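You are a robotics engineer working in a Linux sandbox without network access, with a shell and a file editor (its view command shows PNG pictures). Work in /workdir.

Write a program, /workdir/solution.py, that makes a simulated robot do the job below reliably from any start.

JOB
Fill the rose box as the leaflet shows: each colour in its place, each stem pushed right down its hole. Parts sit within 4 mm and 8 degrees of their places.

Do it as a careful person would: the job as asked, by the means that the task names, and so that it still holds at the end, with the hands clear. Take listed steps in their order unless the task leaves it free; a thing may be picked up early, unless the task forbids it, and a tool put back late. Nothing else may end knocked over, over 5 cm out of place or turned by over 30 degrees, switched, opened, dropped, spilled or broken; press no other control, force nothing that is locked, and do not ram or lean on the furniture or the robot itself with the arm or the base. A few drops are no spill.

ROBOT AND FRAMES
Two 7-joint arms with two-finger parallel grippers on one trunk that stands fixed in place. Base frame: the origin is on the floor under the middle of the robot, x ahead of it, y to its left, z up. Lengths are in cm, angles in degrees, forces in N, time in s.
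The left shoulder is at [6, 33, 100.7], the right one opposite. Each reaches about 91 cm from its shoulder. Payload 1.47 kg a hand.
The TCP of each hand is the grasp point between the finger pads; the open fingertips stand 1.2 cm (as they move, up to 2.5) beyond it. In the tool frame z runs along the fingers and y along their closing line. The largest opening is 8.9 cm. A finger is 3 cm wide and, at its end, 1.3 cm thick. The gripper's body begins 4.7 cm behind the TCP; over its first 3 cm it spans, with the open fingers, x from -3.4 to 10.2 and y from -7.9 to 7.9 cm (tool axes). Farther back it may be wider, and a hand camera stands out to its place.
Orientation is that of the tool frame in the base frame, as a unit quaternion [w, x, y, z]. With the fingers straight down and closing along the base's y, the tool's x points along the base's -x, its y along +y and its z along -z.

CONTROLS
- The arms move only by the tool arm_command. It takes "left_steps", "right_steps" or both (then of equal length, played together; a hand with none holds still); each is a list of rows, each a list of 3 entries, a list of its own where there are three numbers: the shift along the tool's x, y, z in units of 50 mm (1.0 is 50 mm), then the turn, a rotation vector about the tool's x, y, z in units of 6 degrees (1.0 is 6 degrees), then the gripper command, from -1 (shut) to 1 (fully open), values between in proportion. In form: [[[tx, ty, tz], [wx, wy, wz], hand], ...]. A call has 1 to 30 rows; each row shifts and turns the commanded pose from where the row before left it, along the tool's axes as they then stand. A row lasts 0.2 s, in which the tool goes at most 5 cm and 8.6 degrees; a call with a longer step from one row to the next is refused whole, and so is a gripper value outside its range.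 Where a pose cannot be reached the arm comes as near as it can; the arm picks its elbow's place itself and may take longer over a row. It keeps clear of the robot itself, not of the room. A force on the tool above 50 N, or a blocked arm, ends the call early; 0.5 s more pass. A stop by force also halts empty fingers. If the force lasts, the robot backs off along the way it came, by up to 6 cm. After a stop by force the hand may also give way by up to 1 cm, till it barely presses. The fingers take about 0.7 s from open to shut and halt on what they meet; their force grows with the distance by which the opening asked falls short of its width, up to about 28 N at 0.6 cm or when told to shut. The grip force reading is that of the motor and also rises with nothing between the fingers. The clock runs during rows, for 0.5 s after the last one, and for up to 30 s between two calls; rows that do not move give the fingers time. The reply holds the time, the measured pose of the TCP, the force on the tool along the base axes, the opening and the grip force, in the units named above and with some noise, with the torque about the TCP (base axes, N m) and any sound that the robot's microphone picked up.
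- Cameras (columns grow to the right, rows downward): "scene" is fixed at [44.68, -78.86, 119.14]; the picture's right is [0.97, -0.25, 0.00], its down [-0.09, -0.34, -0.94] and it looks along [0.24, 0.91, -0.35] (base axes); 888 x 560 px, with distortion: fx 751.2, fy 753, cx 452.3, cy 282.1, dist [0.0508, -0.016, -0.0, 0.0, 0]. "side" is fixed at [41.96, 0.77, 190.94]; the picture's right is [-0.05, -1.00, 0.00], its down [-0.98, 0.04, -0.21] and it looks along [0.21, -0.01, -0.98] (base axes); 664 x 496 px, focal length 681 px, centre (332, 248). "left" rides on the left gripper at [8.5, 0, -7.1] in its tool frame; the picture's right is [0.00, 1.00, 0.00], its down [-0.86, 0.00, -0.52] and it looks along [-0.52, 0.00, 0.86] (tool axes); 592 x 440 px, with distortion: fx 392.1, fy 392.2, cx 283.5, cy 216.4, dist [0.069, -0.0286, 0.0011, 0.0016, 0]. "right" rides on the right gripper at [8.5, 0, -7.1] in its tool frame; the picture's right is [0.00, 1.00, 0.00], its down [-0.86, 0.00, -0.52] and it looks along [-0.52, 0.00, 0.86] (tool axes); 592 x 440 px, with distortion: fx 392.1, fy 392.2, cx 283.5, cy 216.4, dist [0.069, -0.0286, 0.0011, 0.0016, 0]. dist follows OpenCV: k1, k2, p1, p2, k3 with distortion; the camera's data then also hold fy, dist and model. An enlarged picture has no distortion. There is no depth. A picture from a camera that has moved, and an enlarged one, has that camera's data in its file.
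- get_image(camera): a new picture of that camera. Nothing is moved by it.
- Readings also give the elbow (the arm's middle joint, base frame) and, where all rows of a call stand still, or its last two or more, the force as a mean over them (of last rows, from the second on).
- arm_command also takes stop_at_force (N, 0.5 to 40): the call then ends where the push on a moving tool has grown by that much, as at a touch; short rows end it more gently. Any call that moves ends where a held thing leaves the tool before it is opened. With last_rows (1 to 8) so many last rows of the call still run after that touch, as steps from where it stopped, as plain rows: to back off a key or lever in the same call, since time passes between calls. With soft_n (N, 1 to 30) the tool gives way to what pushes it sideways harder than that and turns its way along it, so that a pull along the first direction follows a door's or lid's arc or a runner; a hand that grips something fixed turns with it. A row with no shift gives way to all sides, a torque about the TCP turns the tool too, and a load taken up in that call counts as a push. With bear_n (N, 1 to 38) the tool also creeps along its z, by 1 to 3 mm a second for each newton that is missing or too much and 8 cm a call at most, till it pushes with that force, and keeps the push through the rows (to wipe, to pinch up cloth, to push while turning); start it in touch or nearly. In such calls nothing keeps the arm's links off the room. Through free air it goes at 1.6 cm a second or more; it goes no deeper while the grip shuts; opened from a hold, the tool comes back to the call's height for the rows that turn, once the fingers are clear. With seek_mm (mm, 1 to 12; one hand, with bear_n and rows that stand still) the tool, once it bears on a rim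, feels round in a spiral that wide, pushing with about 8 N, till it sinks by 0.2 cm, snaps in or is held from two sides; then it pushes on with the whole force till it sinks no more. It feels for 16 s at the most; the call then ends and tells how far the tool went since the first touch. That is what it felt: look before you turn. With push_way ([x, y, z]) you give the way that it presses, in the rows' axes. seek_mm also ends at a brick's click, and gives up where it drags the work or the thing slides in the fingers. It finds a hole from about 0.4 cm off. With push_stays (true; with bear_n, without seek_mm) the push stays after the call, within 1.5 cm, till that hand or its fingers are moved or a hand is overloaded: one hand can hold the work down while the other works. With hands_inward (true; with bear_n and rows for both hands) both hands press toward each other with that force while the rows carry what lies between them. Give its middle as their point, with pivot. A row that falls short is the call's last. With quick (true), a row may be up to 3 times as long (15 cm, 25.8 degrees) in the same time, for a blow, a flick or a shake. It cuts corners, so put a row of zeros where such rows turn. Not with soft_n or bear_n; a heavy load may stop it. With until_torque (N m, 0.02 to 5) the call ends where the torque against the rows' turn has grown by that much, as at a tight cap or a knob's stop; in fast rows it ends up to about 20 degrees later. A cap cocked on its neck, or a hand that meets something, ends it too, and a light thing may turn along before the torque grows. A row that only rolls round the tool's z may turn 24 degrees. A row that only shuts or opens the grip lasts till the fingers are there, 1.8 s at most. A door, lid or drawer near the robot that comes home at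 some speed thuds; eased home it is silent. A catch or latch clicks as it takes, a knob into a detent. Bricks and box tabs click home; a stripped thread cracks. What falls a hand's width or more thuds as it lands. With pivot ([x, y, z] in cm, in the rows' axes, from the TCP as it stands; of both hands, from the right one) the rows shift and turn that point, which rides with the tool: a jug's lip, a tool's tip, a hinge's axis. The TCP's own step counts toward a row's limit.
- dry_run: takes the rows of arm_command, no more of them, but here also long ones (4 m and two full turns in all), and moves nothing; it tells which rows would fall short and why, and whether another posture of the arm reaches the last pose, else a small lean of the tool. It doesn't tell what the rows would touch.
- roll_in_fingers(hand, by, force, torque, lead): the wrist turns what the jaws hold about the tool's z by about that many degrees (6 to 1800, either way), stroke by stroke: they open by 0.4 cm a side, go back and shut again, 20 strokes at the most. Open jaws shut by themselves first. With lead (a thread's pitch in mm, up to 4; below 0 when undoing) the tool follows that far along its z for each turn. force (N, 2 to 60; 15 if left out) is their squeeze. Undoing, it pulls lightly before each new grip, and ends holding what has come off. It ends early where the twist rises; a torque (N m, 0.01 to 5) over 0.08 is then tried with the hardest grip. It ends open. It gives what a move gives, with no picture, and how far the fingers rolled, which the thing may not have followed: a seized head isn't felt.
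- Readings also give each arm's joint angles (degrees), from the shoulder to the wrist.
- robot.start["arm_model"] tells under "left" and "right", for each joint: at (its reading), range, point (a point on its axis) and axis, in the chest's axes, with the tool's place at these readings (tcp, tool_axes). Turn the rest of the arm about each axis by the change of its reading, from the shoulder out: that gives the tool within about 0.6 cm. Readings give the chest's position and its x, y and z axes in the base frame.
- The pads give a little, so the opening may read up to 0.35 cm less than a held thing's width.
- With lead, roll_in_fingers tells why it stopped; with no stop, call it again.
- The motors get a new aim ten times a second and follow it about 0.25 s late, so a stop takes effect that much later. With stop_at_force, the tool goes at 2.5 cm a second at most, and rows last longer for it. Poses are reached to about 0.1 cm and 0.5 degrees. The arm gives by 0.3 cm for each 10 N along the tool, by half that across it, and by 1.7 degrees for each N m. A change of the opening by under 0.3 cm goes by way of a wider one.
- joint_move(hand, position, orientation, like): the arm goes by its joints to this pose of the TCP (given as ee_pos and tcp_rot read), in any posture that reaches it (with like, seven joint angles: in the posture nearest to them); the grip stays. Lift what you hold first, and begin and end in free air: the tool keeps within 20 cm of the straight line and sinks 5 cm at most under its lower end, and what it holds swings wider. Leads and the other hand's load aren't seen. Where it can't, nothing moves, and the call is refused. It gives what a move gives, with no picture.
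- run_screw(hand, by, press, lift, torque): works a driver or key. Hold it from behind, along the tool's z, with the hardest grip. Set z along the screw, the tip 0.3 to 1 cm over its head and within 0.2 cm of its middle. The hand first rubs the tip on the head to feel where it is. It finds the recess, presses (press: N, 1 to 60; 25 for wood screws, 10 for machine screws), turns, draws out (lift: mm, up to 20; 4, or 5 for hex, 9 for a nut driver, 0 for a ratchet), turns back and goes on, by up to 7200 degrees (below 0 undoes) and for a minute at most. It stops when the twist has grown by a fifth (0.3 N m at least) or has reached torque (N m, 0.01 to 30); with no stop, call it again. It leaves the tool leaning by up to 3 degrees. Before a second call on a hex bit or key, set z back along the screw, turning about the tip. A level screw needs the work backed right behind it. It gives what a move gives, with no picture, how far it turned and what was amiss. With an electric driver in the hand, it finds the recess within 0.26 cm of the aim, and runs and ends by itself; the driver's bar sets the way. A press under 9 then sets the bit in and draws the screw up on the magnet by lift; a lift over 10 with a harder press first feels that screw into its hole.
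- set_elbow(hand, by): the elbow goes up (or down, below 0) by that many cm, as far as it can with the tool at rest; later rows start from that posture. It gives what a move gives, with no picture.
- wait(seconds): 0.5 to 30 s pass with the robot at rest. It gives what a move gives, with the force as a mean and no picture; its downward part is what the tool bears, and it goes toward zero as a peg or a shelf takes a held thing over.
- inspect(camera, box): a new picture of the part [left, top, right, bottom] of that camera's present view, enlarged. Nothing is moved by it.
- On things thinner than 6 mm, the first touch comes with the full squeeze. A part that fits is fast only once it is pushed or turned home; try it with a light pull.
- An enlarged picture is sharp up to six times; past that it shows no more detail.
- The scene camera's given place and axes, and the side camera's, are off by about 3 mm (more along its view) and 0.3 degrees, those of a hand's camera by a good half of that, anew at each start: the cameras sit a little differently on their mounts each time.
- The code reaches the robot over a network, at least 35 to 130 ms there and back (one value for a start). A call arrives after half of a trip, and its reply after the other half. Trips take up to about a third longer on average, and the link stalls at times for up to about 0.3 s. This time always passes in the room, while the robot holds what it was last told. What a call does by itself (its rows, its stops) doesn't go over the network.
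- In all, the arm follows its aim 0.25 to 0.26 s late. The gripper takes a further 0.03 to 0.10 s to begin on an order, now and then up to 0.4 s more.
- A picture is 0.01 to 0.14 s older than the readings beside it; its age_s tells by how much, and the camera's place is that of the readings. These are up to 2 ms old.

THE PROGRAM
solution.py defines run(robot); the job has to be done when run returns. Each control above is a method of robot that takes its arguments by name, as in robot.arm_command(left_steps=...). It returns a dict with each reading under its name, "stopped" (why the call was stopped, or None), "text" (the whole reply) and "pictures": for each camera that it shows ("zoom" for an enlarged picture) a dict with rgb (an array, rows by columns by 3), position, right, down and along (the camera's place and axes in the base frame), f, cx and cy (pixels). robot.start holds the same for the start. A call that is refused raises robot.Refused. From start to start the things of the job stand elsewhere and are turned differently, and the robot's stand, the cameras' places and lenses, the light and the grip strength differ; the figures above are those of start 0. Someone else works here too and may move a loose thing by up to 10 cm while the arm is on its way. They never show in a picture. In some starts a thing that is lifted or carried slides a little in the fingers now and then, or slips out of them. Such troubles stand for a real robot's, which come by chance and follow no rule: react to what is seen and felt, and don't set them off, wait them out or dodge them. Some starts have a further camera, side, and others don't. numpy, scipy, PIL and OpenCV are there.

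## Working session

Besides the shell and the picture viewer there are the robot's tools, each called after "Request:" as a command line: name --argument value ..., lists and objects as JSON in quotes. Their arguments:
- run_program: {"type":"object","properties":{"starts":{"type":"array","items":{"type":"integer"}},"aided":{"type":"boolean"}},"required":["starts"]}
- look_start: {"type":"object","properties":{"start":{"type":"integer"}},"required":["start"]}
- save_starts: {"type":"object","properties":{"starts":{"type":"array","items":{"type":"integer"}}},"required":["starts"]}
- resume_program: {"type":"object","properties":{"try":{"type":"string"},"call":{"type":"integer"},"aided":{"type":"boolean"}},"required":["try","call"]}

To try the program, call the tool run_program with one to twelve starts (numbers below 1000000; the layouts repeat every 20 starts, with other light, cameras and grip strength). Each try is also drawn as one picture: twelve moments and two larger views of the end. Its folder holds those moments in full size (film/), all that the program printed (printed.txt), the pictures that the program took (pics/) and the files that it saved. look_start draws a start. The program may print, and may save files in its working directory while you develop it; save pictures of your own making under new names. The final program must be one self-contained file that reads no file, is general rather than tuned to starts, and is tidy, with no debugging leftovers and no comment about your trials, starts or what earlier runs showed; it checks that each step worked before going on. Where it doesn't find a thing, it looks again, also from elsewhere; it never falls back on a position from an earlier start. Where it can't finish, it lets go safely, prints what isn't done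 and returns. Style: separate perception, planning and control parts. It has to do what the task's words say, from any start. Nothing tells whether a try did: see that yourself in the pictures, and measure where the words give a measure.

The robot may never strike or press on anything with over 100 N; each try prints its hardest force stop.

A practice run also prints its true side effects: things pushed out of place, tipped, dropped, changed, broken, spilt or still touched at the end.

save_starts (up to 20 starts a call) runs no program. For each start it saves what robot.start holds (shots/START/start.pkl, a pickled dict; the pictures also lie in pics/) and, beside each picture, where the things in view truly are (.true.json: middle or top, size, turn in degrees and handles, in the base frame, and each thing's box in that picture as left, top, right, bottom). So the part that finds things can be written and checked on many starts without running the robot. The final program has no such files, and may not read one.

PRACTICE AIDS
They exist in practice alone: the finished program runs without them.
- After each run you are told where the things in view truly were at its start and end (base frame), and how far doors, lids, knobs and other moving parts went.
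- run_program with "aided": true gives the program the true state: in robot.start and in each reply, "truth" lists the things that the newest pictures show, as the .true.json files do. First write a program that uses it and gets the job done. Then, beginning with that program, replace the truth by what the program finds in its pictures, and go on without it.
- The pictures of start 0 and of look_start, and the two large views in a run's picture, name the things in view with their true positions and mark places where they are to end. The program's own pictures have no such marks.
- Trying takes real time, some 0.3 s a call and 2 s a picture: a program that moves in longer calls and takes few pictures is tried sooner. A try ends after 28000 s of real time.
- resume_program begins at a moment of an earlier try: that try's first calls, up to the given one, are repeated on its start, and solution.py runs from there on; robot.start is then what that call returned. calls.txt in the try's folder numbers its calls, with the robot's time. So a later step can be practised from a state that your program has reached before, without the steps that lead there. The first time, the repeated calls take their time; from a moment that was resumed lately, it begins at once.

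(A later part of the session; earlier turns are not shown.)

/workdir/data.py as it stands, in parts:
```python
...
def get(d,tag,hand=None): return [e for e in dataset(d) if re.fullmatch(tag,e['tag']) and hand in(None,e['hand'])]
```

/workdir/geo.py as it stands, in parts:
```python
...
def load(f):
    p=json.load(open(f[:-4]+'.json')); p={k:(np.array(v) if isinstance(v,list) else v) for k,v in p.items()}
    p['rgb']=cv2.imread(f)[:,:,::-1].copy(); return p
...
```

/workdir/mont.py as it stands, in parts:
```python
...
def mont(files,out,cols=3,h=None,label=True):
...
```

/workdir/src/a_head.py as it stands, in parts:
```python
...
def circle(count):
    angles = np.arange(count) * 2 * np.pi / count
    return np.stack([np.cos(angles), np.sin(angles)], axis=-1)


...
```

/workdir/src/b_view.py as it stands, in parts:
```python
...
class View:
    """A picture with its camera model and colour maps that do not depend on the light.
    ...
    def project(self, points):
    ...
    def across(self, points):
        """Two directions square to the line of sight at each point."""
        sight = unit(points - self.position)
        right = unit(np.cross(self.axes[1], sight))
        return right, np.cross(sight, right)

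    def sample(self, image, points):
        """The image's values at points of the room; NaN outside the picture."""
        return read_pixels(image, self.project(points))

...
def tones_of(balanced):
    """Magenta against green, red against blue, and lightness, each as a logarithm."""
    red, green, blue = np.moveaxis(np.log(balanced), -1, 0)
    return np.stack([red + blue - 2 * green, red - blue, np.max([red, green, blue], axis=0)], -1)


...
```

```bash
cd /workdir && ls && ls src && cat src/a_head.py src/b_view.py src/c_box.py
```

```text
ba.py
cal.pkl
col.py
data.py
explore1.py
explore2.py
explore3.py
explore4.py
geo.py
lib.py
mont.py
pics
proto.py
runs
shots
solution.py
src
start0
stats.py
summ.py
t1.py
a_head.py
b_view.py
c_box.py
"""Fill the rose box as its leaflet shows.

Each hand takes the roses from the stand on its own side. While one hand holds a rose over
its hole, the camera of the other looks on from the side, so that the stem is measured in two
views just before it goes in. Lengths are in cm and in the base frame, angles in degrees.
"""
from dataclasses import dataclass, replace
from functools import cached_property
from itertools import product

import cv2
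import numpy as np
from scipy.optimize import least_squares
from scipy.spatial.transform import Rotation

# --------------------------------------------------------------------------------------------
# Dimensions of the kit
# --------------------------------------------------------------------------------------------

ROWS, COLUMNS = 2, 4            # holes are numbered as the leaflet reads: far row first
PITCH = 6.4
BOX_HALF = np.array([7.0, 13.4])
FOAM_HALF = BOX_HALF - 0.3
RIM_HEIGHT = 0.8                # this and the next two are heights over the foam
STAND_HEIGHT = -0.8
TABLE_HEIGHT = -7.0

ROSE_LENGTH = 9.0
STEM_LENGTH = 5.0
STEM_RADIUS = 0.25
HEAD_RADIUS = 2.25
HEAD_MIDDLE = 7.25              # from the stem's tip

UP = np.array([0.0, 0.0, 1.0])
SIDES = {"left": 1, "right": -1}


# --------------------------------------------------------------------------------------------
# Geometry
# --------------------------------------------------------------------------------------------

def unit(vector):
    vector = np.asarray(vector, float)
    return vector / np.linalg.norm(vector, axis=-1, keepdims=True)


def heading(degrees):
    return np.array([np.cos(np.radians(degrees)), np.sin(np.radians(degrees)), 0.0])


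def turn(axis, degrees):
    return Rotation.from_rotvec(unit(axis) * np.radians(degrees)).as_matrix()


def turn_between(start, end):
    """The shortest rotation that takes one direction to another."""
    return Rotation.align_vectors([end], [start])[0].as_matrix()


def angle_between(a, b):
    return np.degrees(np.arccos(np.clip(unit(a) @ unit(b), -1, 1)))


def level_distance(a, b):
    return np.linalg.norm((np.asarray(a) - b)[..., :2], axis=-1)


def at_height(point, z):
    return np.array([point[0], point[1], z])


def ramp(value, zero, one):
    return np.clip((value - zero) / (one - zero), 0, 1)


def circle(count):
    angles = np.arange(count) * 2 * np.pi / count
    return np.stack([np.cos(angles), np.sin(angles)], axis=-1)


def level_grid(middle, half, step):
    """Level points round a middle, as an array indexed by x and y."""
    offsets = np.arange(-round(half / step), round(half / step) + 1) * step
    return middle + np.stack(np.meshgrid(offsets, offsets, [0.0], indexing="ij"), -1)[:, :, 0]


@dataclass
class Box:
    middle: np.ndarray          # of the foam's top
    yaw: float

    @property
    def foam_z(self):
        return self.middle[2]

    @property
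    def holes(self):
        steps = [((ROWS - 1) / 2 - row, (COLUMNS - 1) / 2 - column, 0)
                 for row, column in product(range(ROWS), range(COLUMNS))]
        return self.middle + PITCH * np.array(steps) @ turn(UP, self.yaw).T

    def local(self, points):
        return (points - self.middle) @ turn(UP, self.yaw)

    def covers(self, points, half=BOX_HALF):
        return (np.abs(self.local(points)[..., :2]) <= half).all(axis=-1)


@dataclass
class Head:
    middle: np.ndarray
    colour: str
    score: float


@dataclass
class Stem:
    tip: np.ndarray
    axis: np.ndarray            # from the tip to the head

    def point(self, length):
        return self.tip + np.multiply.outer(length, self.axis)

    def moved(self, rotation, shift):
        return Stem(rotation @ self.tip + shift, rotation @ self.axis)


# --------------------------------------------------------------------------------------------
# Perception: pictures
# --------------------------------------------------------------------------------------------

class View:
    """A picture with its camera model and colour maps that do not depend on the light.

    mount is the camera's own offset (cm) and rotation (radians) from its stated place.
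    """

    def __init__(self, picture, mount=np.zeros(6), white=None):
        self.picture = picture
        self.rgb = np.asarray(picture["rgb"])
        stated = Rotation.from_matrix([picture["right"], picture["down"], picture["along"]])
        self.position = picture["position"] + mount[:3] @ stated.as_matrix()
        self.axes = (Rotation.from_rotvec(mount[3:]) * stated).as_matrix()
        self.focal = np.array([picture["f"], picture.get("fy", picture["f"])], float)
        self.centre = np.array([picture["cx"], picture["cy"]], float) - 0.5
        self.distortion = np.array(picture.get("dist", np.zeros(5)), float)
        self._white = white

    def project(self, points):
        local = (np.asarray(points) - self.position) @ self.axes.T
        depth = np.where(local[..., 2] > 1, local[..., 2], np.nan)
        x, y = local[..., 0] / depth, local[..., 1] / depth
        k1, k2, p1, p2, k3 = self.distortion
        r2 = np.minimum(x * x + y * y, 1.5)
        gain = 1 + r2 * (k1 + r2 * (k2 + r2 * k3))
        bent = np.stack([x * gain + 2 * p1 * x * y + p2 * (r2 + 2 * x * x),
                         y * gain + 2 * p2 * x * y + p1 * (r2 + 2 * y * y)], axis=-1)
        return bent * self.focal + self.centre

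    def rays(self, pixels):
        flat = (np.reshape(pixels, (-1, 1, 2)) - self.centre) / self.focal
        straight = cv2.undistortPoints(flat, np.eye(3), self.distortion)[:, 0]
        return unit(np.c_[straight, np.ones(len(straight))] @ self.axes)

    def on_level(self, pixels, z):
        if not len(pixels):
            return np.zeros((0, 3))
        rays = self.rays(pixels)
        return self.position + rays * (z - self.position[2]) / rays[:, 2:]

    def across(self, points):
        """Two directions square to the line of sight at each point."""
        sight = unit(points - self.position)
        right = unit(np.cross(self.axes[1], sight))
        return right, np.cross(sight, right)

    def sample(self, image, points):
        """The image's values at points of the room; NaN outside the picture."""
        return read_pixels(image, self.project(points))

    @cached_property
    def white(self):
        """The colour of the bright, neutral things in view, unless it was given."""
        if self._white is not None:
            return self._white
        colours = cv2.blur(self.rgb, (4, 4))[::4, ::4].reshape(-1, 3) + 1.0
        tint = np.log(colours[:, 0] * colours[:, 2] / colours[:, 1] ** 2)
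        plain = colours[(colours.max(1) < 252) & (colours.min(1) > 0.6 * colours.max(1))
                        & (np.abs(tint) < 0.15)]
        if len(plain) < 100:
            return np.full(3, colours.mean())
        plain = plain[np.argsort(plain.sum(1))]
        return np.median(plain[len(plain) // 2:len(plain) * 9 // 10], axis=0)

    @cached_property
    def balanced(self):
        smooth = cv2.GaussianBlur(self.rgb.astype(np.float32), (0, 0), 0.8)
        return ((smooth + 1.5) / self.white).astype(np.float32)

    @cached_property
    def tones(self):
        return tones_of(self.balanced)

    @cached_property
    def foam(self):
        magenta, warmth, light = np.moveaxis(self.tones, -1, 0)
        return ((magenta < -0.33) & (np.abs(warmth) < 0.3) & (light > -1.8)).astype(np.float32)


def tones_of(balanced):
    """Magenta against green, red against blue, and lightness, each as a logarithm."""
    red, green, blue = np.moveaxis(np.log(balanced), -1, 0)
    return np.stack([red + blue - 2 * green, red - blue, np.max([red, green, blue], axis=0)], -1)


def read_pixels(image, pixels):
    flat = np.nan_to_num(np.reshape(pixels, (1, -1, 2)), nan=-9).astype(np.float32)
    parts = [cv2.remap(image, flat[:, start:start + 30000], None, cv2.INTER_LINEAR,
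                       borderMode=cv2.BORDER_CONSTANT, borderValue=[np.nan] * 4)
             for start in range(0, flat.shape[1], 30000)]
    return np.concatenate(parts, axis=1).reshape(np.shape(pixels)[:-1] + image.shape[2:])


def seen_mean(values, axis=-1):
    """The mean of the values that are not NaN; zero where there is none."""
    return np.nansum(values, axis) / np.maximum(np.isfinite(values).sum(axis), 1)


# --------------------------------------------------------------------------------------------
# Perception: the box and the cameras' mounts
# --------------------------------------------------------------------------------------------

def find_holes(view):
    """The pixels of the empty holes: dark spots in a brass ring on the foam."""
    light = np.ascontiguousarray(view.tones[..., 2])
    size = int(view.focal[0] * 0.09) | 1
    depth = cv2.morphologyEx(light, cv2.MORPH_BLACKHAT, np.ones((size, size), np.uint8))
    count, labels, stats, _ = cv2.connectedComponentsWithStats((depth > 0.7).astype(np.uint8))
    holes = []
    for label in range(1, count):
        left, top, width, height, area = stats[label]
        if area < 4 or max(width, height) > size:
            continue
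        spot = np.argwhere(labels[top:top + height, left:left + width] == label)[:, ::-1]
        spot += (left, top)
        weights = depth[spot[:, 1], spot[:, 0]] - 0.7
        middle = np.average(spot, axis=0, weights=np.minimum(weights, 0.5))
        spread, directions = np.linalg.eigh(np.cov(spot.T, bias=True) + np.eye(2) / 12)
        if area < 0.85 * 4 * np.pi * np.sqrt(spread.prod()):
            continue
        outline = (circle(24) * 2 * np.sqrt(spread)) @ directions.T
        _, warmth, shine = read_pixels(view.tones, middle + 1.9 * outline).T
        around = read_pixels(view.foam, middle + 4.2 * outline)
        brass = (warmth > 0.25) | (shine > 0.1)
        if brass.mean() > 0.75 and np.mean(warmth > 0.25) > 0.2 and seen_mean(around) > 0.5:
            holes.append(middle)
    return np.reshape(holes, (-1, 2))


def foam_height(view):
    """The height at which the holes in view lie one pitch apart."""
    points = view.on_level(find_holes(view), view.position[2] - 1)
    if len(points) < 5:
        return None
    gaps = np.sort(np.linalg.norm(points[:, None] - points, axis=-1), axis=1)[:, 1]
    return view.position[2] - PITCH / np.median(gaps)


def match_holes(view, box, within):
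    """The numbers of the box's holes that are seen near their places, and their pixels."""
    pixels = find_holes(view)
    gaps = level_distance(view.on_level(pixels, box.foam_z)[:, None], box.holes)
    close = gaps.min(axis=1) < within
    return gaps.argmin(axis=1)[close], pixels[close]


def fit_box(view, box, within=1.2):
    """The box shifted and turned on to the holes in view, or None if it isn't there."""
    numbers, pixels = match_holes(view, box, within)
    if not len(numbers) or len(numbers) < len(find_holes(view)) - 1:
        return None
    seen = view.on_level(pixels, box.foam_z)
    trust = (15 / np.linalg.norm(seen - view.position, axis=1, keepdims=True)) ** 2

    def shifted(change):
        return Box(box.middle + [*change[:2], 0], box.yaw + change[2])

    def misfit(change):
        return np.r_[((shifted(change).holes[numbers] - seen) * trust).ravel(), 0.02 * change[2]]

    fitted = shifted(least_squares(misfit, np.zeros(3)).x)
    if level_distance(fitted.holes[numbers], seen).max() > 0.5:
        return None
    points, foam = foam_round(view, seen[0])
    beyond = foam & ~fitted.covers(points, BOX_HALF + 0.5)
    return fitted if beyond.sum() < 0.03 * foam.sum() else None


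def foam_round(view, hole, step=0.25):
    """A level grid round a hole, and which of its points show the foam that the hole is in."""
    points = level_grid(hole, 2 * BOX_HALF[1], step)
    _, labels = cv2.connectedComponents((view.sample(view.foam, points) > 0.5).astype(np.uint8))
    beside = labels[(level_distance(points, hole) < 1.6) & (labels > 0)]
    return points, labels == (np.bincount(beside).argmax() if len(beside) else -1)


def find_box(view, z):
    """The box, wherever it stands in a view of most of it that shows an empty hole."""
    seen = view.on_level(find_holes(view), z)
    if not len(seen):
        return None
    hole = seen[level_distance(seen, view.position).argmin()]
    points, foam = foam_round(view, hole)
    foam_points = points[foam][::3]
    if len(foam_points) < 100:
        return None
    candidates = []
    for yaw in np.arange(-90, 90, 1.0):
        for offset in Box(np.zeros(3), yaw).holes:
            box = Box(hole - offset, yaw)
            hits = np.mean(level_distance(seen[:, None], box.holes).min(axis=1) < 0.6)
            candidates.append((box.covers(foam_points, FOAM_HALF).mean() + 0.2 * hits, box))
    candidates.sort(key=lambda candidate: -candidate[0])
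    best_score, best = candidates[0]
    rival = next(score for score, box in candidates if level_distance(box.middle, best.middle) > 3)
    return fit_box(view, best) if best_score - rival > 0.03 else None


def calibrate(views, box):
    """The box and each hand camera's mount that explain the holes in all views together.

    views is a list of (hand, view), taken with the cameras at their stated places.
    """
    sightings = [(hand, view.picture, *match_holes(view, box, 1.2)) for hand, view in views]
    scales = np.tile([0.17] * 3 + [0.003] * 3, len(SIDES))

    def unpack(values):
        return Box(values[:3], values[3]), dict(zip(SIDES, (values[4:] * scales).reshape(-1, 6)))

    def misfit(values):
        trial, mounts = unpack(values)
        errors = [View(picture, mounts[hand]).project(trial.holes[numbers]) - pixels
                  for hand, picture, numbers, pixels in sightings]
        return np.r_[np.concatenate(errors).ravel() / 0.3, values[4:]]

    fit = least_squares(misfit, np.r_[box.middle, box.yaw, 0 * scales], loss="soft_l1")
    return (*unpack(fit.x), 0.3 * np.median(np.abs(fit.fun)))
```

```bash
cd /workdir && cat lib.py geo.py data.py mont.py proto.py t1.py; ls runs
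```

```text
import numpy as np, cv2, json, pickle
from scipy.spatial.transform import Rotation as Rot
DOWN=np.array([[-1.,0,0],[0,1,0],[0,0,-1]])
def qmat(q): return Rot.from_quat([q[1],q[2],q[3],q[0]]).as_matrix()
def ori(yaw=0,pitch=0,roll=0):
    # pitch>0: fingers point forward
    return Rot.from_euler('z',yaw,degrees=True).as_matrix()@Rot.from_euler('y',-pitch,degrees=True).as_matrix()@Rot.from_euler('x',roll,degrees=True).as_matrix()@DOWN
class Bot:
    def __init__(s,robot):
        s.r=robot; s.last=robot.start; s.grip={'left':1.,'right':1.}
    def pose(s,h): return np.array(s.last[h+'_ee_pos']),qmat(s.last[h+'_tcp_rot'])
    def rows(s,h,p,R,step=4.5,turn=8,grip=None,p0=None,R0=None):
        if p0 is None: p0,R0=s.pose(h)
        p=np.array(p,float)
        if R is None: R=R0
        if grip is not None: s.grip[h]=grip
        rv=Rot.from_matrix(R0.T@R).as_rotvec()
        n=int(max(1,np.ceil(np.linalg.norm(p-p0)/step),np.ceil(np.degrees(np.linalg.norm(rv))/turn)))
        out=[]
        for i in range(n):
            Ri=R0@Rot.from_rotvec(rv*i/n).as_matrix()
            out.append([(Ri.T@(p-p0)/n/5).tolist(),(np.degrees(rv)/n/6).tolist(),s.grip[h]])
        return out
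    def go(s,h,p,R=None,step=4.5,grip=None,hold=2,**kw):
        rows=s.rows(h,p,R,step,grip=grip)+[[[0,0,0],[0,0,0],s.grip[h]]]*hold
        for i in range(0,len(rows),30):
            s.last=s.r.arm_command(**{h+'_steps':rows[i:i+30]},**kw)
            if s.last['stopped']: break
        s.show(h)
        return s.last
    def setgrip(s,h,cm):
        s.grip[h]=float(np.clip(cm/8.9*2-1,-1,1))
        s.last=s.r.arm_command(**{h+'_steps':[[[0,0,0],[0,0,0],s.grip[h]]]})
        s.show(h)
    def show(s,h):
        l=s.last
        print(h,'t',l['clock'],l[h+'_ee_pos'],l[h+'_tcp_rot'],'F',l[h+'_ft_force'],'M',l[h+'_moment'],'op',l[h+'_opening'],l[h+'_finger_force'],'stop',l['stopped'],list(l['pictures']))
    def pic(s,c):
        s.img=s.r.get_image(camera=c); return s.img['pictures'][c]
def zoom(b,cam,X,r):
    p=b.r.start['pictures'][cam] if cam in('scene','side') else b.pic(cam)
    R=np.array([p['right'],p['down'],p['along']]); c=R@(np.array(X)-p['position'])
    u,v=p['cx']+p['f']*c[0]/c[2],p['cy']+p['f']*c[1]/c[2]; h=p['f']*r/c[2]
    H,W=p['rgb'].shape[:2]
    return b.r.inspect(camera=cam,box=[int(max(0,u-h*1.3)),int(max(0,v-h)),int(min(W,u+h*1.3)),int(min(H,v+h))])
def truth(b,name='rose'):
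    t=b.r.get_image(camera='side').get('truth',[])
    return [x for x in t if x['name'].endswith(name)]
def tnear(b,X):
    t=truth(b); 
    if not t: print('no truth'); return
    x=min(t,key=lambda x:np.linalg.norm(np.array(x['centre'])-X)); print('   truth',x); return x
import numpy as np, cv2, json
def load(f):
    p=json.load(open(f[:-4]+'.json')); p={k:(np.array(v) if isinstance(v,list) else v) for k,v in p.items()}
    p['rgb']=cv2.imread(f)[:,:,::-1].copy(); return p
def KD(p): return np.array([[p['f'],0,p['cx']],[0,p.get('fy',p['f']),p['cy']],[0,0,1]],float), np.array(p.get('dist',np.zeros(5)),float)
def RM(p):
    R=np.array([p['right'],p['down'],p['along']]); u,s,v=np.linalg.svd(R); return u@v
def rays(p,uv):
    K,D=KD(p); n=cv2.undistortPoints(np.array(uv,float).reshape(-1,1,2),K,D).reshape(-1,2)
    d=np.c_[n,np.ones(len(n))]@RM(p); return d/np.linalg.norm(d,axis=1)[:,None]
def proj(p,X):
    K,D=KD(p); c=(np.array(X,float).reshape(-1,3)-p['position'])@RM(p).T
    return cv2.projectPoints(c,np.zeros(3),np.zeros(3),K,D)[0].reshape(-1,2)
def onz(p,uv,z):
    d=rays(p,uv); return p['position']+d*((z-p['position'][2])/d[:,2])[:,None]
def tri(os,ds):
    A=sum(np.eye(3)-np.outer(d,d) for d in ds); b=sum((np.eye(3)-np.outer(d,d))@o for o,d in zip(os,ds))
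    X=np.linalg.solve(A,b); return X,[np.linalg.norm(np.cross(X-o,d)) for o,d in zip(os,ds)]
def rings(p):
    f=p['rgb'].astype(float); r,g,b=f[...,0],f[...,1],f[...,2]
    green=((g>1.12*r)&(g>1.2*b)&(g>60)).astype(np.uint8)
    n,lab,st,ce=cv2.connectedComponentsWithStats(1-green,connectivity=4)
    out=[]
    for i in range(1,n):
        if 25<st[i,4]<6000 and (r[lab==i]>180).mean()>.25:
            m=(lab==i); 
            dk=m&(g<70)
            if dk.sum()==0: continue
            ys,xs=np.nonzero(dk)
            out.append((ce[i],np.array([xs.mean(),ys.mean()]),st[i,4],dk.sum()))
    return out
import pickle,glob,re,os
from geo import *
def dataset(d):
    log=pickle.load(open(d+'/log.pkl','rb'))
    fs=[f for f in sorted(glob.glob(d+'/pics/*.png')) if not os.path.basename(f).startswith('000_')]
    out=[];i=0
    for f in fs:
        if 'zoom' in f: e=dict(out[-1]); e['tag']='zoom'+e['tag'][5:]
        else: e=log[i]; i+=1
        e['file']=f; out.append(e)
    return out
def get(d,tag,hand=None): return [e for e in dataset(d) if re.fullmatch(tag,e['tag']) and hand in(None,e['hand'])]
import sys, cv2, numpy as np
def mont(files,out,cols=3,h=None,label=True):
    ims=[cv2.imread(f) if isinstance(f,str) else f for f in files]
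    if h: ims=[cv2.resize(i,(int(i.shape[1]*h/i.shape[0]),h),interpolation=cv2.INTER_AREA) for i in ims]
    H=max(i.shape[0] for i in ims); W=max(i.shape[1] for i in ims)
    rows=(len(ims)+cols-1)//cols
    M=np.zeros((H*rows,W*cols,3),np.uint8)
    for k,i in enumerate(ims):
        i=i.copy()
        if label and isinstance(files[k],str): cv2.putText(i,files[k].split('/')[-1][:-4],(3,14),0,.5,(0,255,255),1)
        M[k//cols*H:k//cols*H+i.shape[0],k%cols*W:k%cols*W+i.shape[1]]=i
    cv2.imwrite(out,M)
if __name__=='__main__':
    mont(sys.argv[4:],sys.argv[1],int(sys.argv[2]),int(sys.argv[3]))
Z=np.array([0,0,1.])
log=[]
def run(robot):
    import sys; sys.stdout=open('log.txt','w',buffering=1)
    try: run2(robot)
    finally: pickle.dump(log,open('log.pkl','wb'))
def run2(robot):
    b=Bot(robot); cmd={}; S={'right':1,'left':-1}
    def mv(h,p,R=None,step=4.,hold=1,**kw):
        p=np.array(p,float); R=cmd[h][1] if R is None else R
        rows=b.rows(h,p,R,step,p0=cmd[h][0],R0=cmd[h][1])+[[[0,0,0],[0,0,0],b.grip[h]]]*hold
        b.last=robot.arm_command(**{h+'_steps':rows},**kw); cmd[h]=(p,R)
        if b.last['stopped']:
            print('   STOP',b.last['stopped'][:110] if 'as much as' not in b.last['stopped'] else 'force'); cmd[h]=(b.pose(h)[0],R)
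        if 'sound' in b.last['text'] or 'heard' in b.last['text']: print([l for l in b.last['text'].split('\n') if 'sound' in l or 'heard' in l])
    def fine(h,p):
        for i in range(3):
            e=p-b.pose(h)[0]
            if np.linalg.norm(e)<.06: break
            mv(h,cmd[h][0]+e*.8)
    def grip(h,cm):
        b.grip[h]=float(np.clip(cm/8.9*2-1,-1,1)); b.last=robot.arm_command(**{h+'_steps':[[[0,0,0],[0,0,0],b.grip[h]]]})
    n=[0]
    def pic(h,tag):
        p=b.pic(h); log.append(dict(tag=tag,hand=h,truth=b.img.get('truth'),tcp={k:b.pose(k) for k in S},opening=b.last[h+'_opening'],position=p['position'])); return p
    def tr(name,X):
        t=[x for x in b.img['truth'] if x['name'].endswith(name)]
        return min(t,key=lambda x:np.linalg.norm(np.array(x['centre'])-X)) if t else None
    def st(h): return f"{b.last[h+'_ee_pos']} F{b.last[h+'_ft_force']} op {b.last[h+'_opening']} {b.last[h+'_finger_force']}"
    for h,s in S.items():
        R=ori(46*s,15); q=Rot.from_matrix(R).as_quat()[[3,0,1,2]]; p=np.array([48,-33*s,104.])
        b.last=robot.joint_move(hand=h,position=p.tolist(),orientation=q.tolist(),like=[10,0,-10,90,0,70,135]); cmd[h]=(p,R)
    T=[t for t in robot.start['truth'] if t['name'].endswith('rose')]
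    box=[t for t in robot.start['truth'] if t['name']=='rose box'][0]
    c=np.array([*box['centre'][:2],81.0,np.radians(box['yaw']+90)])
    def grid(c):
        u=np.array([np.cos(c[3]),np.sin(c[3]),0]); v=np.array([-u[1],u[0],0])
        return np.array([c[:3]+6.4*(i*u+j*v) for i in(.5,-.5) for j in(1.5,.5,-.5,-1.5)])
    for h,s in S.items():
        mv(h,[62,-26*s,102],ori(46*s,5)); pic(h,'stand')
        mv(h,[64,-8*s,100],ori(90*s,0)); pic(h,'cal')
        mv(h,[60,-10*s,102],ori(46*s,15)); pic(h,'cal')
        mv(h,[66,-18*s,100],ori(35*s,30)); pic(h,'leaflet')
        mv(h,[52,-28*s,102],ori(46*s,15))
    plan=['red','pink','white','pink','pink','white','pink','red']
    for k in [1,0,2,3,6,7,5,4]:
        h='left' if k%4<2 else 'right'; o='left' if h=='right' else 'right'; s=S[h]
        R=ori(46*s,15)
        r=min([t for t in T if t['name'].startswith(plan[k]) and t['centre'][1]*s<0],key=lambda t:abs(t['centre'][1])); T.remove(r)
        P=np.array([*r['centre'][:2],84.4]); print('== hole',k,h,r['name'],P)
        b.grip[h]=6/8.9*2-1
        mv(h,P+9*Z,R); pic(h,f'pre{k}')
        W=np.array([c[0]-19*.707,c[1]-6.4*s+19*.707*s,94.5])
        if np.linalg.norm(cmd[o][0]-W)>1: b.grip[o]=1.; mv(o,W,ori(-46*s,35))
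        t=tr('rose',P-4.7*Z); 
        if np.linalg.norm(np.array(t['centre'][:2])-P[:2])>.2: print('  MOVED',t); P[:2]=t['centre'][:2]; mv(h,P+9*Z)
        mv(h,P,step=2); fine(h,P); grip(h,0); print('  grip',st(h)); off=b.pose(h)[0]-P
        pic(h,f'grip{k}')
        mv(h,P+11.5*Z,step=1.5); pic(h,f'lift{k}'); t=tr('rose',P+7*Z); print('  lift',st(h),np.round(t['centre']-b.pose(h)[0],2),t['tilt'])
        mv(h,grid(c)[k]+15*Z,step=3)
        p=pic(h,f'over{k}'); t=tr('rose',b.pose(h)[0]-4.5*Z); print('  over',st(h),np.round(t['centre']-b.pose(h)[0],2),t['tilt'])
        bx=tr('rose box',c[:3])
        if bx and np.linalg.norm(np.array(bx['centre'][:2])-c[:2])>.25: print('  BOX MOVED',bx); c=np.array([*bx['centre'][:2],81.0,np.radians(bx['yaw']+90)]); mv(h,grid(c)[k]+15*Z)
        Hh=grid(c)[k]
        mv(h,Hh+10.7*Z,step=2); p=pic(h,f'near{k}')
        t=tr('rose',b.pose(h)[0]-4.5*Z); d=t['centre']-b.pose(h)[0]; print('  near',st(h),np.round(d,2),t['tilt'])
        q=pic(o,f'watch{k}')
        Rq=np.array([q['right'],q['down'],q['along']]); cc=Rq@(Hh+3*Z-q['position']); u,v=q['cx']+q['f']*cc[0]/cc[2],q['cy']+q['f']*cc[1]/cc[2]
        robot.inspect(camera=o,box=[int(u-99),int(v-73),int(u+99),int(v+73)])
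        if b.last[h+'_opening']<3 or abs(d[2]+4.7)>2: print('  LOST',t); pic('right','lost'); robot.get_image(camera='scene'); break
        rs=[onz(p,[x[1]],81.0)[0] for x in rings(p)]
        if rs:
            X=min(rs,key=lambda X:np.linalg.norm(X-Hh)); print('  ring',np.round(X-Hh,2))
            pass
        G=Hh+9.8*Z-np.r_[d[:2],0]*(1.9 if t['tilt']>1 else 0)
        mv(h,G); fine(h,G); z0=cmd[h][0].copy()
        for dz in ([1.5,6.5]):
            mv(h,z0-dz*Z,step=.5,hold=0,stop_at_force=12); print('  in',st(h))
            if b.last['stopped'] or b.last[h+'_ft_force'][2]>12: break
        if b.pose(h)[0][2]>88.5:
            b.last=robot.arm_command(**{h+'_steps':[[[0,0,0],[0,0,0],-1]]*3},bear_n=8,seek_mm=7,push_way=(R.T@-Z).tolist()); print('  SEEK',st(h),b.last['stopped'],b.last['text'].split('\n')[-1]); cmd[h]=(b.pose(h)[0],R)
            mv(h,[*cmd[h][0][:2],84.5],step=.5,hold=0,stop_at_force=12); print('  in',st(h))
        pic(h,f'in{k}'); t=tr('rose',Hh); print('  seated',np.round(t['centre']-Hh,2),t['centre'][2],t['tilt'],t['yaw'])
        if t['centre'][2]>84: print('  FAIL'); break
        grip(h,5.6); mv(h,cmd[h][0]+9*Z,step=2); pic(h,f'done{k}'); t=tr('rose',Hh); print('  left',np.round(t['centre']-Hh,2),t['centre'][2],t['tilt'],t['yaw'],tr('rose box',Hh) and tr('rose box',Hh)['centre'])
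    for h,s in S.items():
        mv(h,[cmd[h][0][0],cmd[h][0][1],98]); mv(h,[52,-28*s,102],ori(46*s,15))
import sys,time; from data import *
exec(''.join(open(f'src/{n}.py').read() for n in ['a_head','b_view','c_box']))
np.set_printoptions(precision=2,suppress=True,linewidth=170)
CAL={}; miss=0;tot=0;fa=0; Z=[]
for d in sorted(glob.glob('runs/00[678]_start*')):
    es=get(d,'stand|cal|leaflet'); W={h:View(load(get(d,'stand',h)[0]['file'])).white for h in SIDES}
    V=[(e['hand'],View(load(e['file']),white=W[e['hand']])) for e in es]
    t=time.time(); z=foam_height(V[2][1]); b0=find_box(V[2][1],z); box,m,r=calibrate(V,b0)
    tb=[t for t in es[2]['truth'] if t['name']=='rose box'][0]
    CAL[d]=(box.middle,box.yaw,m,W)
    errs=[];nn=0
    for e in get(d,'near.|over.|watch.|zoom.'):
        v=View(load(e['file']),m[e['hand']],W[e['hand']]); k=int(e['tag'][-1])
        n,px=match_holes(v,box,1.)
        fa+=len(find_holes(v))-len(n); tot+=1
        if k not in n: miss+=1; errs.append(e['tag']); continue
        if e['tag'][:4] in('near','over') and fit_box(v,box) is None: errs.append('fit'+e['tag'])
        if e['tag'][:5]=='watch': last=v.on_level(px[n==k],box.foam_z)[0]
        if e['tag'][:4]=='zoom': Z.append((v.project(last)-px[n==k][0]))
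    print(d[5:],[len(find_holes(v)) for h,v in V],round(z,2),box.middle-tb['centre'],round(box.yaw-90-tb['yaw'],2),round(r,2),errs)
print(miss,tot,fa,np.median(Z,0),np.std(Z,0))
pickle.dump(CAL,open('cal.pkl','wb'))
002_start0
003_start0
004_start0
005_start0
006_start0
007_start1
007_start11
007_start12
007_start2
007_start3
007_start6
007_start8
007_start9
008_start1
008_start10
008_start13
008_start14
008_start15
008_start16
008_start17
008_start18
008_start19
008_start4
008_start5
008_start7
009_start19
```

```bash
cd /workdir && python3 -c "
from data import *; from mont import mont
d='runs/008_start4'
es=get(d,'stand|cal|leaflet','right')+get(d,'pre2|grip2|lift2|over2|near2|watch2|zoom2|done2')
mont([e['file'] for e in es],'pics/m.png',4,330)
print([e['tag'] for e in es])
print(es[2]['truth'][:3])
"
```

```text
['stand', 'cal', 'cal', 'leaflet', 'pre2', 'grip2', 'lift2', 'over2', 'near2', 'watch2', 'zoom2', 'done2']
[{'name': 'rose box', 'centre': [67.4, -1.1, 78.3], 'size': [26.8, 14.0, 7.0], 'yaw': -90.0, 'tilt': 0, 'foot_top_z': [74.8, 81.8]}, {'name': 'red rose', 'centre': [63.3, -28.6, 79.7], 'size': [4.5, 4.5, 9.0], 'yaw': -90.0, 'tilt': 0, 'foot_top_z': [75.2, 84.2]}, {'name': 'pink rose', 'centre': [63.5, 18.9, 79.7], 'size': [4.5, 4.5, 9.0], 'yaw': -90.0, 'tilt': 0, 'foot_top_z': [75.2, 84.2]}]
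```

View /workdir/pics/m.png

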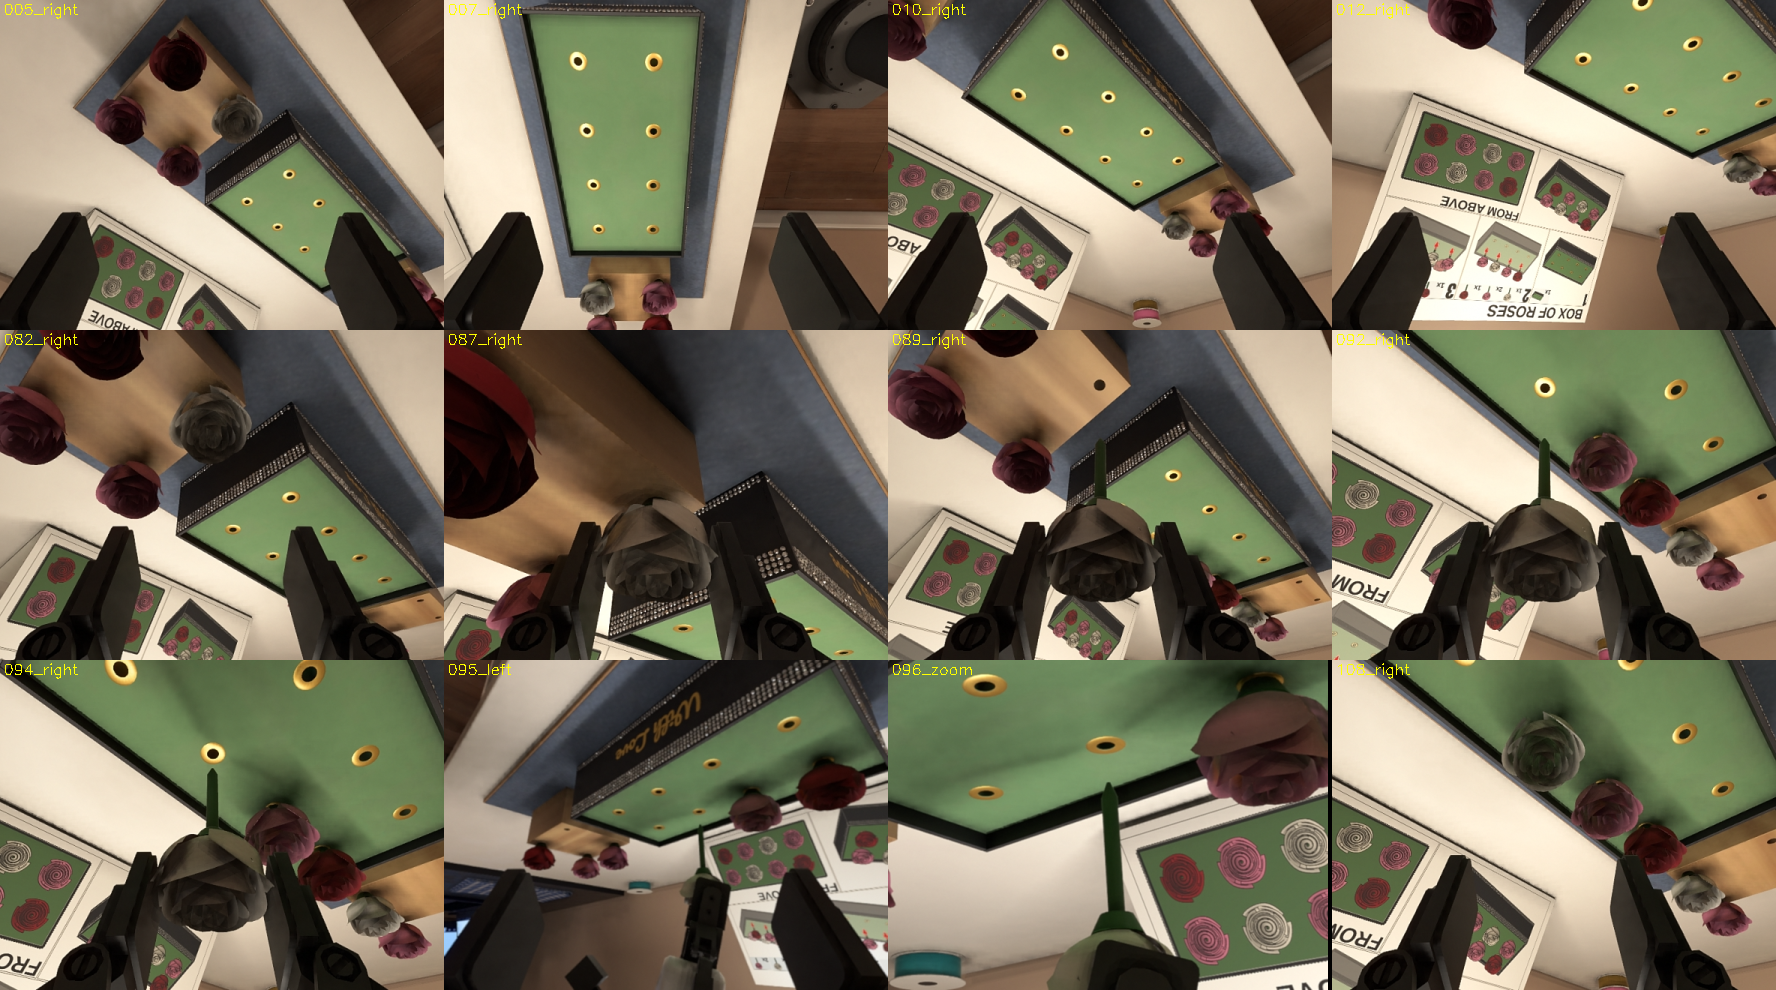

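```bash
cd /workdir && cat > t2.py <<'EOF'
# colour statistics of heads from truth
import sys,time; from data import *
exec(''.join(open(f'src/{n}.py').read() for n in ['a_head','b_view','c_box']))
np.set_printoptions(precision=2,suppress=True,linewidth=170)
CAL=pickle.load(open('cal.pkl','rb'))
disc=np.concatenate([circle(n)*r for n,r in((6,.35),(12,.7),(18,1.05),(24,1.4),(28,1.7))])
out={}
for d,(mid,yaw,m,W) in CAL.items():
    for e in get(d,'stand|pre.|done.'):
        v=View(load(e['file']),m[e['hand']],W[e['hand']])
        for t in e['truth']:
            if not t['name'].endswith('rose'): continue
            c=np.array(t['centre'])+[0,0,2.75]; px=v.project(c)
            if not(50<px[0]<540 and 40<px[1]<230) or np.linalg.norm(c-v.position)>30: continue
            a,b=v.across(c); P=c+disc[:,:1]*a+disc[:,1:]*b
            s=v.sample(v.balanced,P); tm=tones_of(np.nanmean(s,0)); tt=tones_of(s)
            out.setdefault((t['name'],'box' if abs(c[1])<13 else 'stand'),[]).append(np.r_[tm,np.nanmedian(tt,0),np.nanstd(tt,0)])
for k,v in sorted(out.items()):
    v=np.array(v); print(k,len(v)); print(np.percentile(v,[0,2,50,98,100],axis=0))
EOF
python3 t2.py
```

```text
('pink rose', 'box') 214
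[[ 0.36  0.34 -1.84  0.39  0.35 -1.92  0.17  0.09  0.19]
 [ 0.39  0.36 -1.8   0.42  0.39 -1.89  0.18  0.11  0.24]
 [ 0.53  0.47 -1.52  0.54  0.5  -1.57  0.25  0.16  0.31]
 [ 0.67  0.64 -1.26  0.73  0.67 -1.31  0.34  0.28  0.38]
 [ 0.73  0.68 -1.17  0.79  0.75 -1.2   0.37  0.36  0.4 ]]
('pink rose', 'stand') 166
[[ 0.91  0.46 -2.04  0.94  0.52 -2.18  0.29  0.16  0.21]
 [ 0.93  0.51 -1.89  0.97  0.55 -2.05  0.3   0.16  0.22]
 [ 1.21  0.59 -1.56  1.39  0.7  -1.65  0.41  0.21  0.39]
 [ 1.47  0.74 -1.2   1.67  0.86 -1.31  0.5   0.27  0.53]
 [ 1.54  0.79 -1.09  1.71  0.93 -1.15  0.58  0.28  0.6 ]]
('red rose', 'box') 82
[[ 0.72  1.06 -2.26  0.71  1.09 -2.39  0.23  0.15  0.25]
 [ 0.74  1.13 -2.22  0.79  1.2  -2.35  0.26  0.18  0.28]
 [ 0.88  1.29 -1.99  0.91  1.34 -2.09  0.32  0.25  0.39]
 [ 1.05  1.49 -1.66  1.12  1.51 -1.69  0.4   0.33  0.5 ]
 [ 1.1   1.49 -1.5   1.18  1.57 -1.5   0.49  0.36  0.53]]
('red rose', 'stand') 82
[[ 1.22  1.08 -2.6   1.36  1.18 -2.91  0.23  0.19  0.34]
 [ 1.3   1.13 -2.53  1.37  1.22 -2.81  0.24  0.2   0.36]
 [ 1.45  1.29 -2.24  1.52  1.39 -2.43  0.33  0.29  0.48]
 [ 1.58  1.46 -1.95  1.71  1.61 -2.05  0.44  0.41  0.63]
 [ 1.59  1.49 -1.94  1.78  1.65 -1.95  0.49  0.43  0.67]]
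('white rose', 'box') 96
[[-0.44  0.08 -1.69 -0.44  0.11 -1.79  0.12  0.05  0.21]
 [-0.37  0.1  -1.68 -0.39  0.12 -1.72  0.13  0.07  0.23]
 [-0.29  0.18 -1.45 -0.3   0.19 -1.49  0.17  0.11  0.3 ]
 [-0.21  0.26 -1.19 -0.2   0.29 -1.18  0.21  0.21  0.37]
 [-0.17  0.29 -1.14 -0.16  0.3  -1.18  0.21  0.22  0.43]]
('white rose', 'stand') 73
[[-0.05  0.1  -1.96 -0.06  0.1  -2.05  0.02  0.05  0.22]
 [-0.05  0.11 -1.85 -0.05  0.13 -1.98  0.02  0.06  0.24]
 [-0.02  0.19 -1.51 -0.03  0.2  -1.57  0.03  0.1   0.34]
 [-0.    0.29 -1.19 -0.    0.31 -1.25  0.05  0.17  0.45]
 [ 0.    0.31 -1.13  0.    0.31 -1.19  0.05  0.18  0.46]]
```

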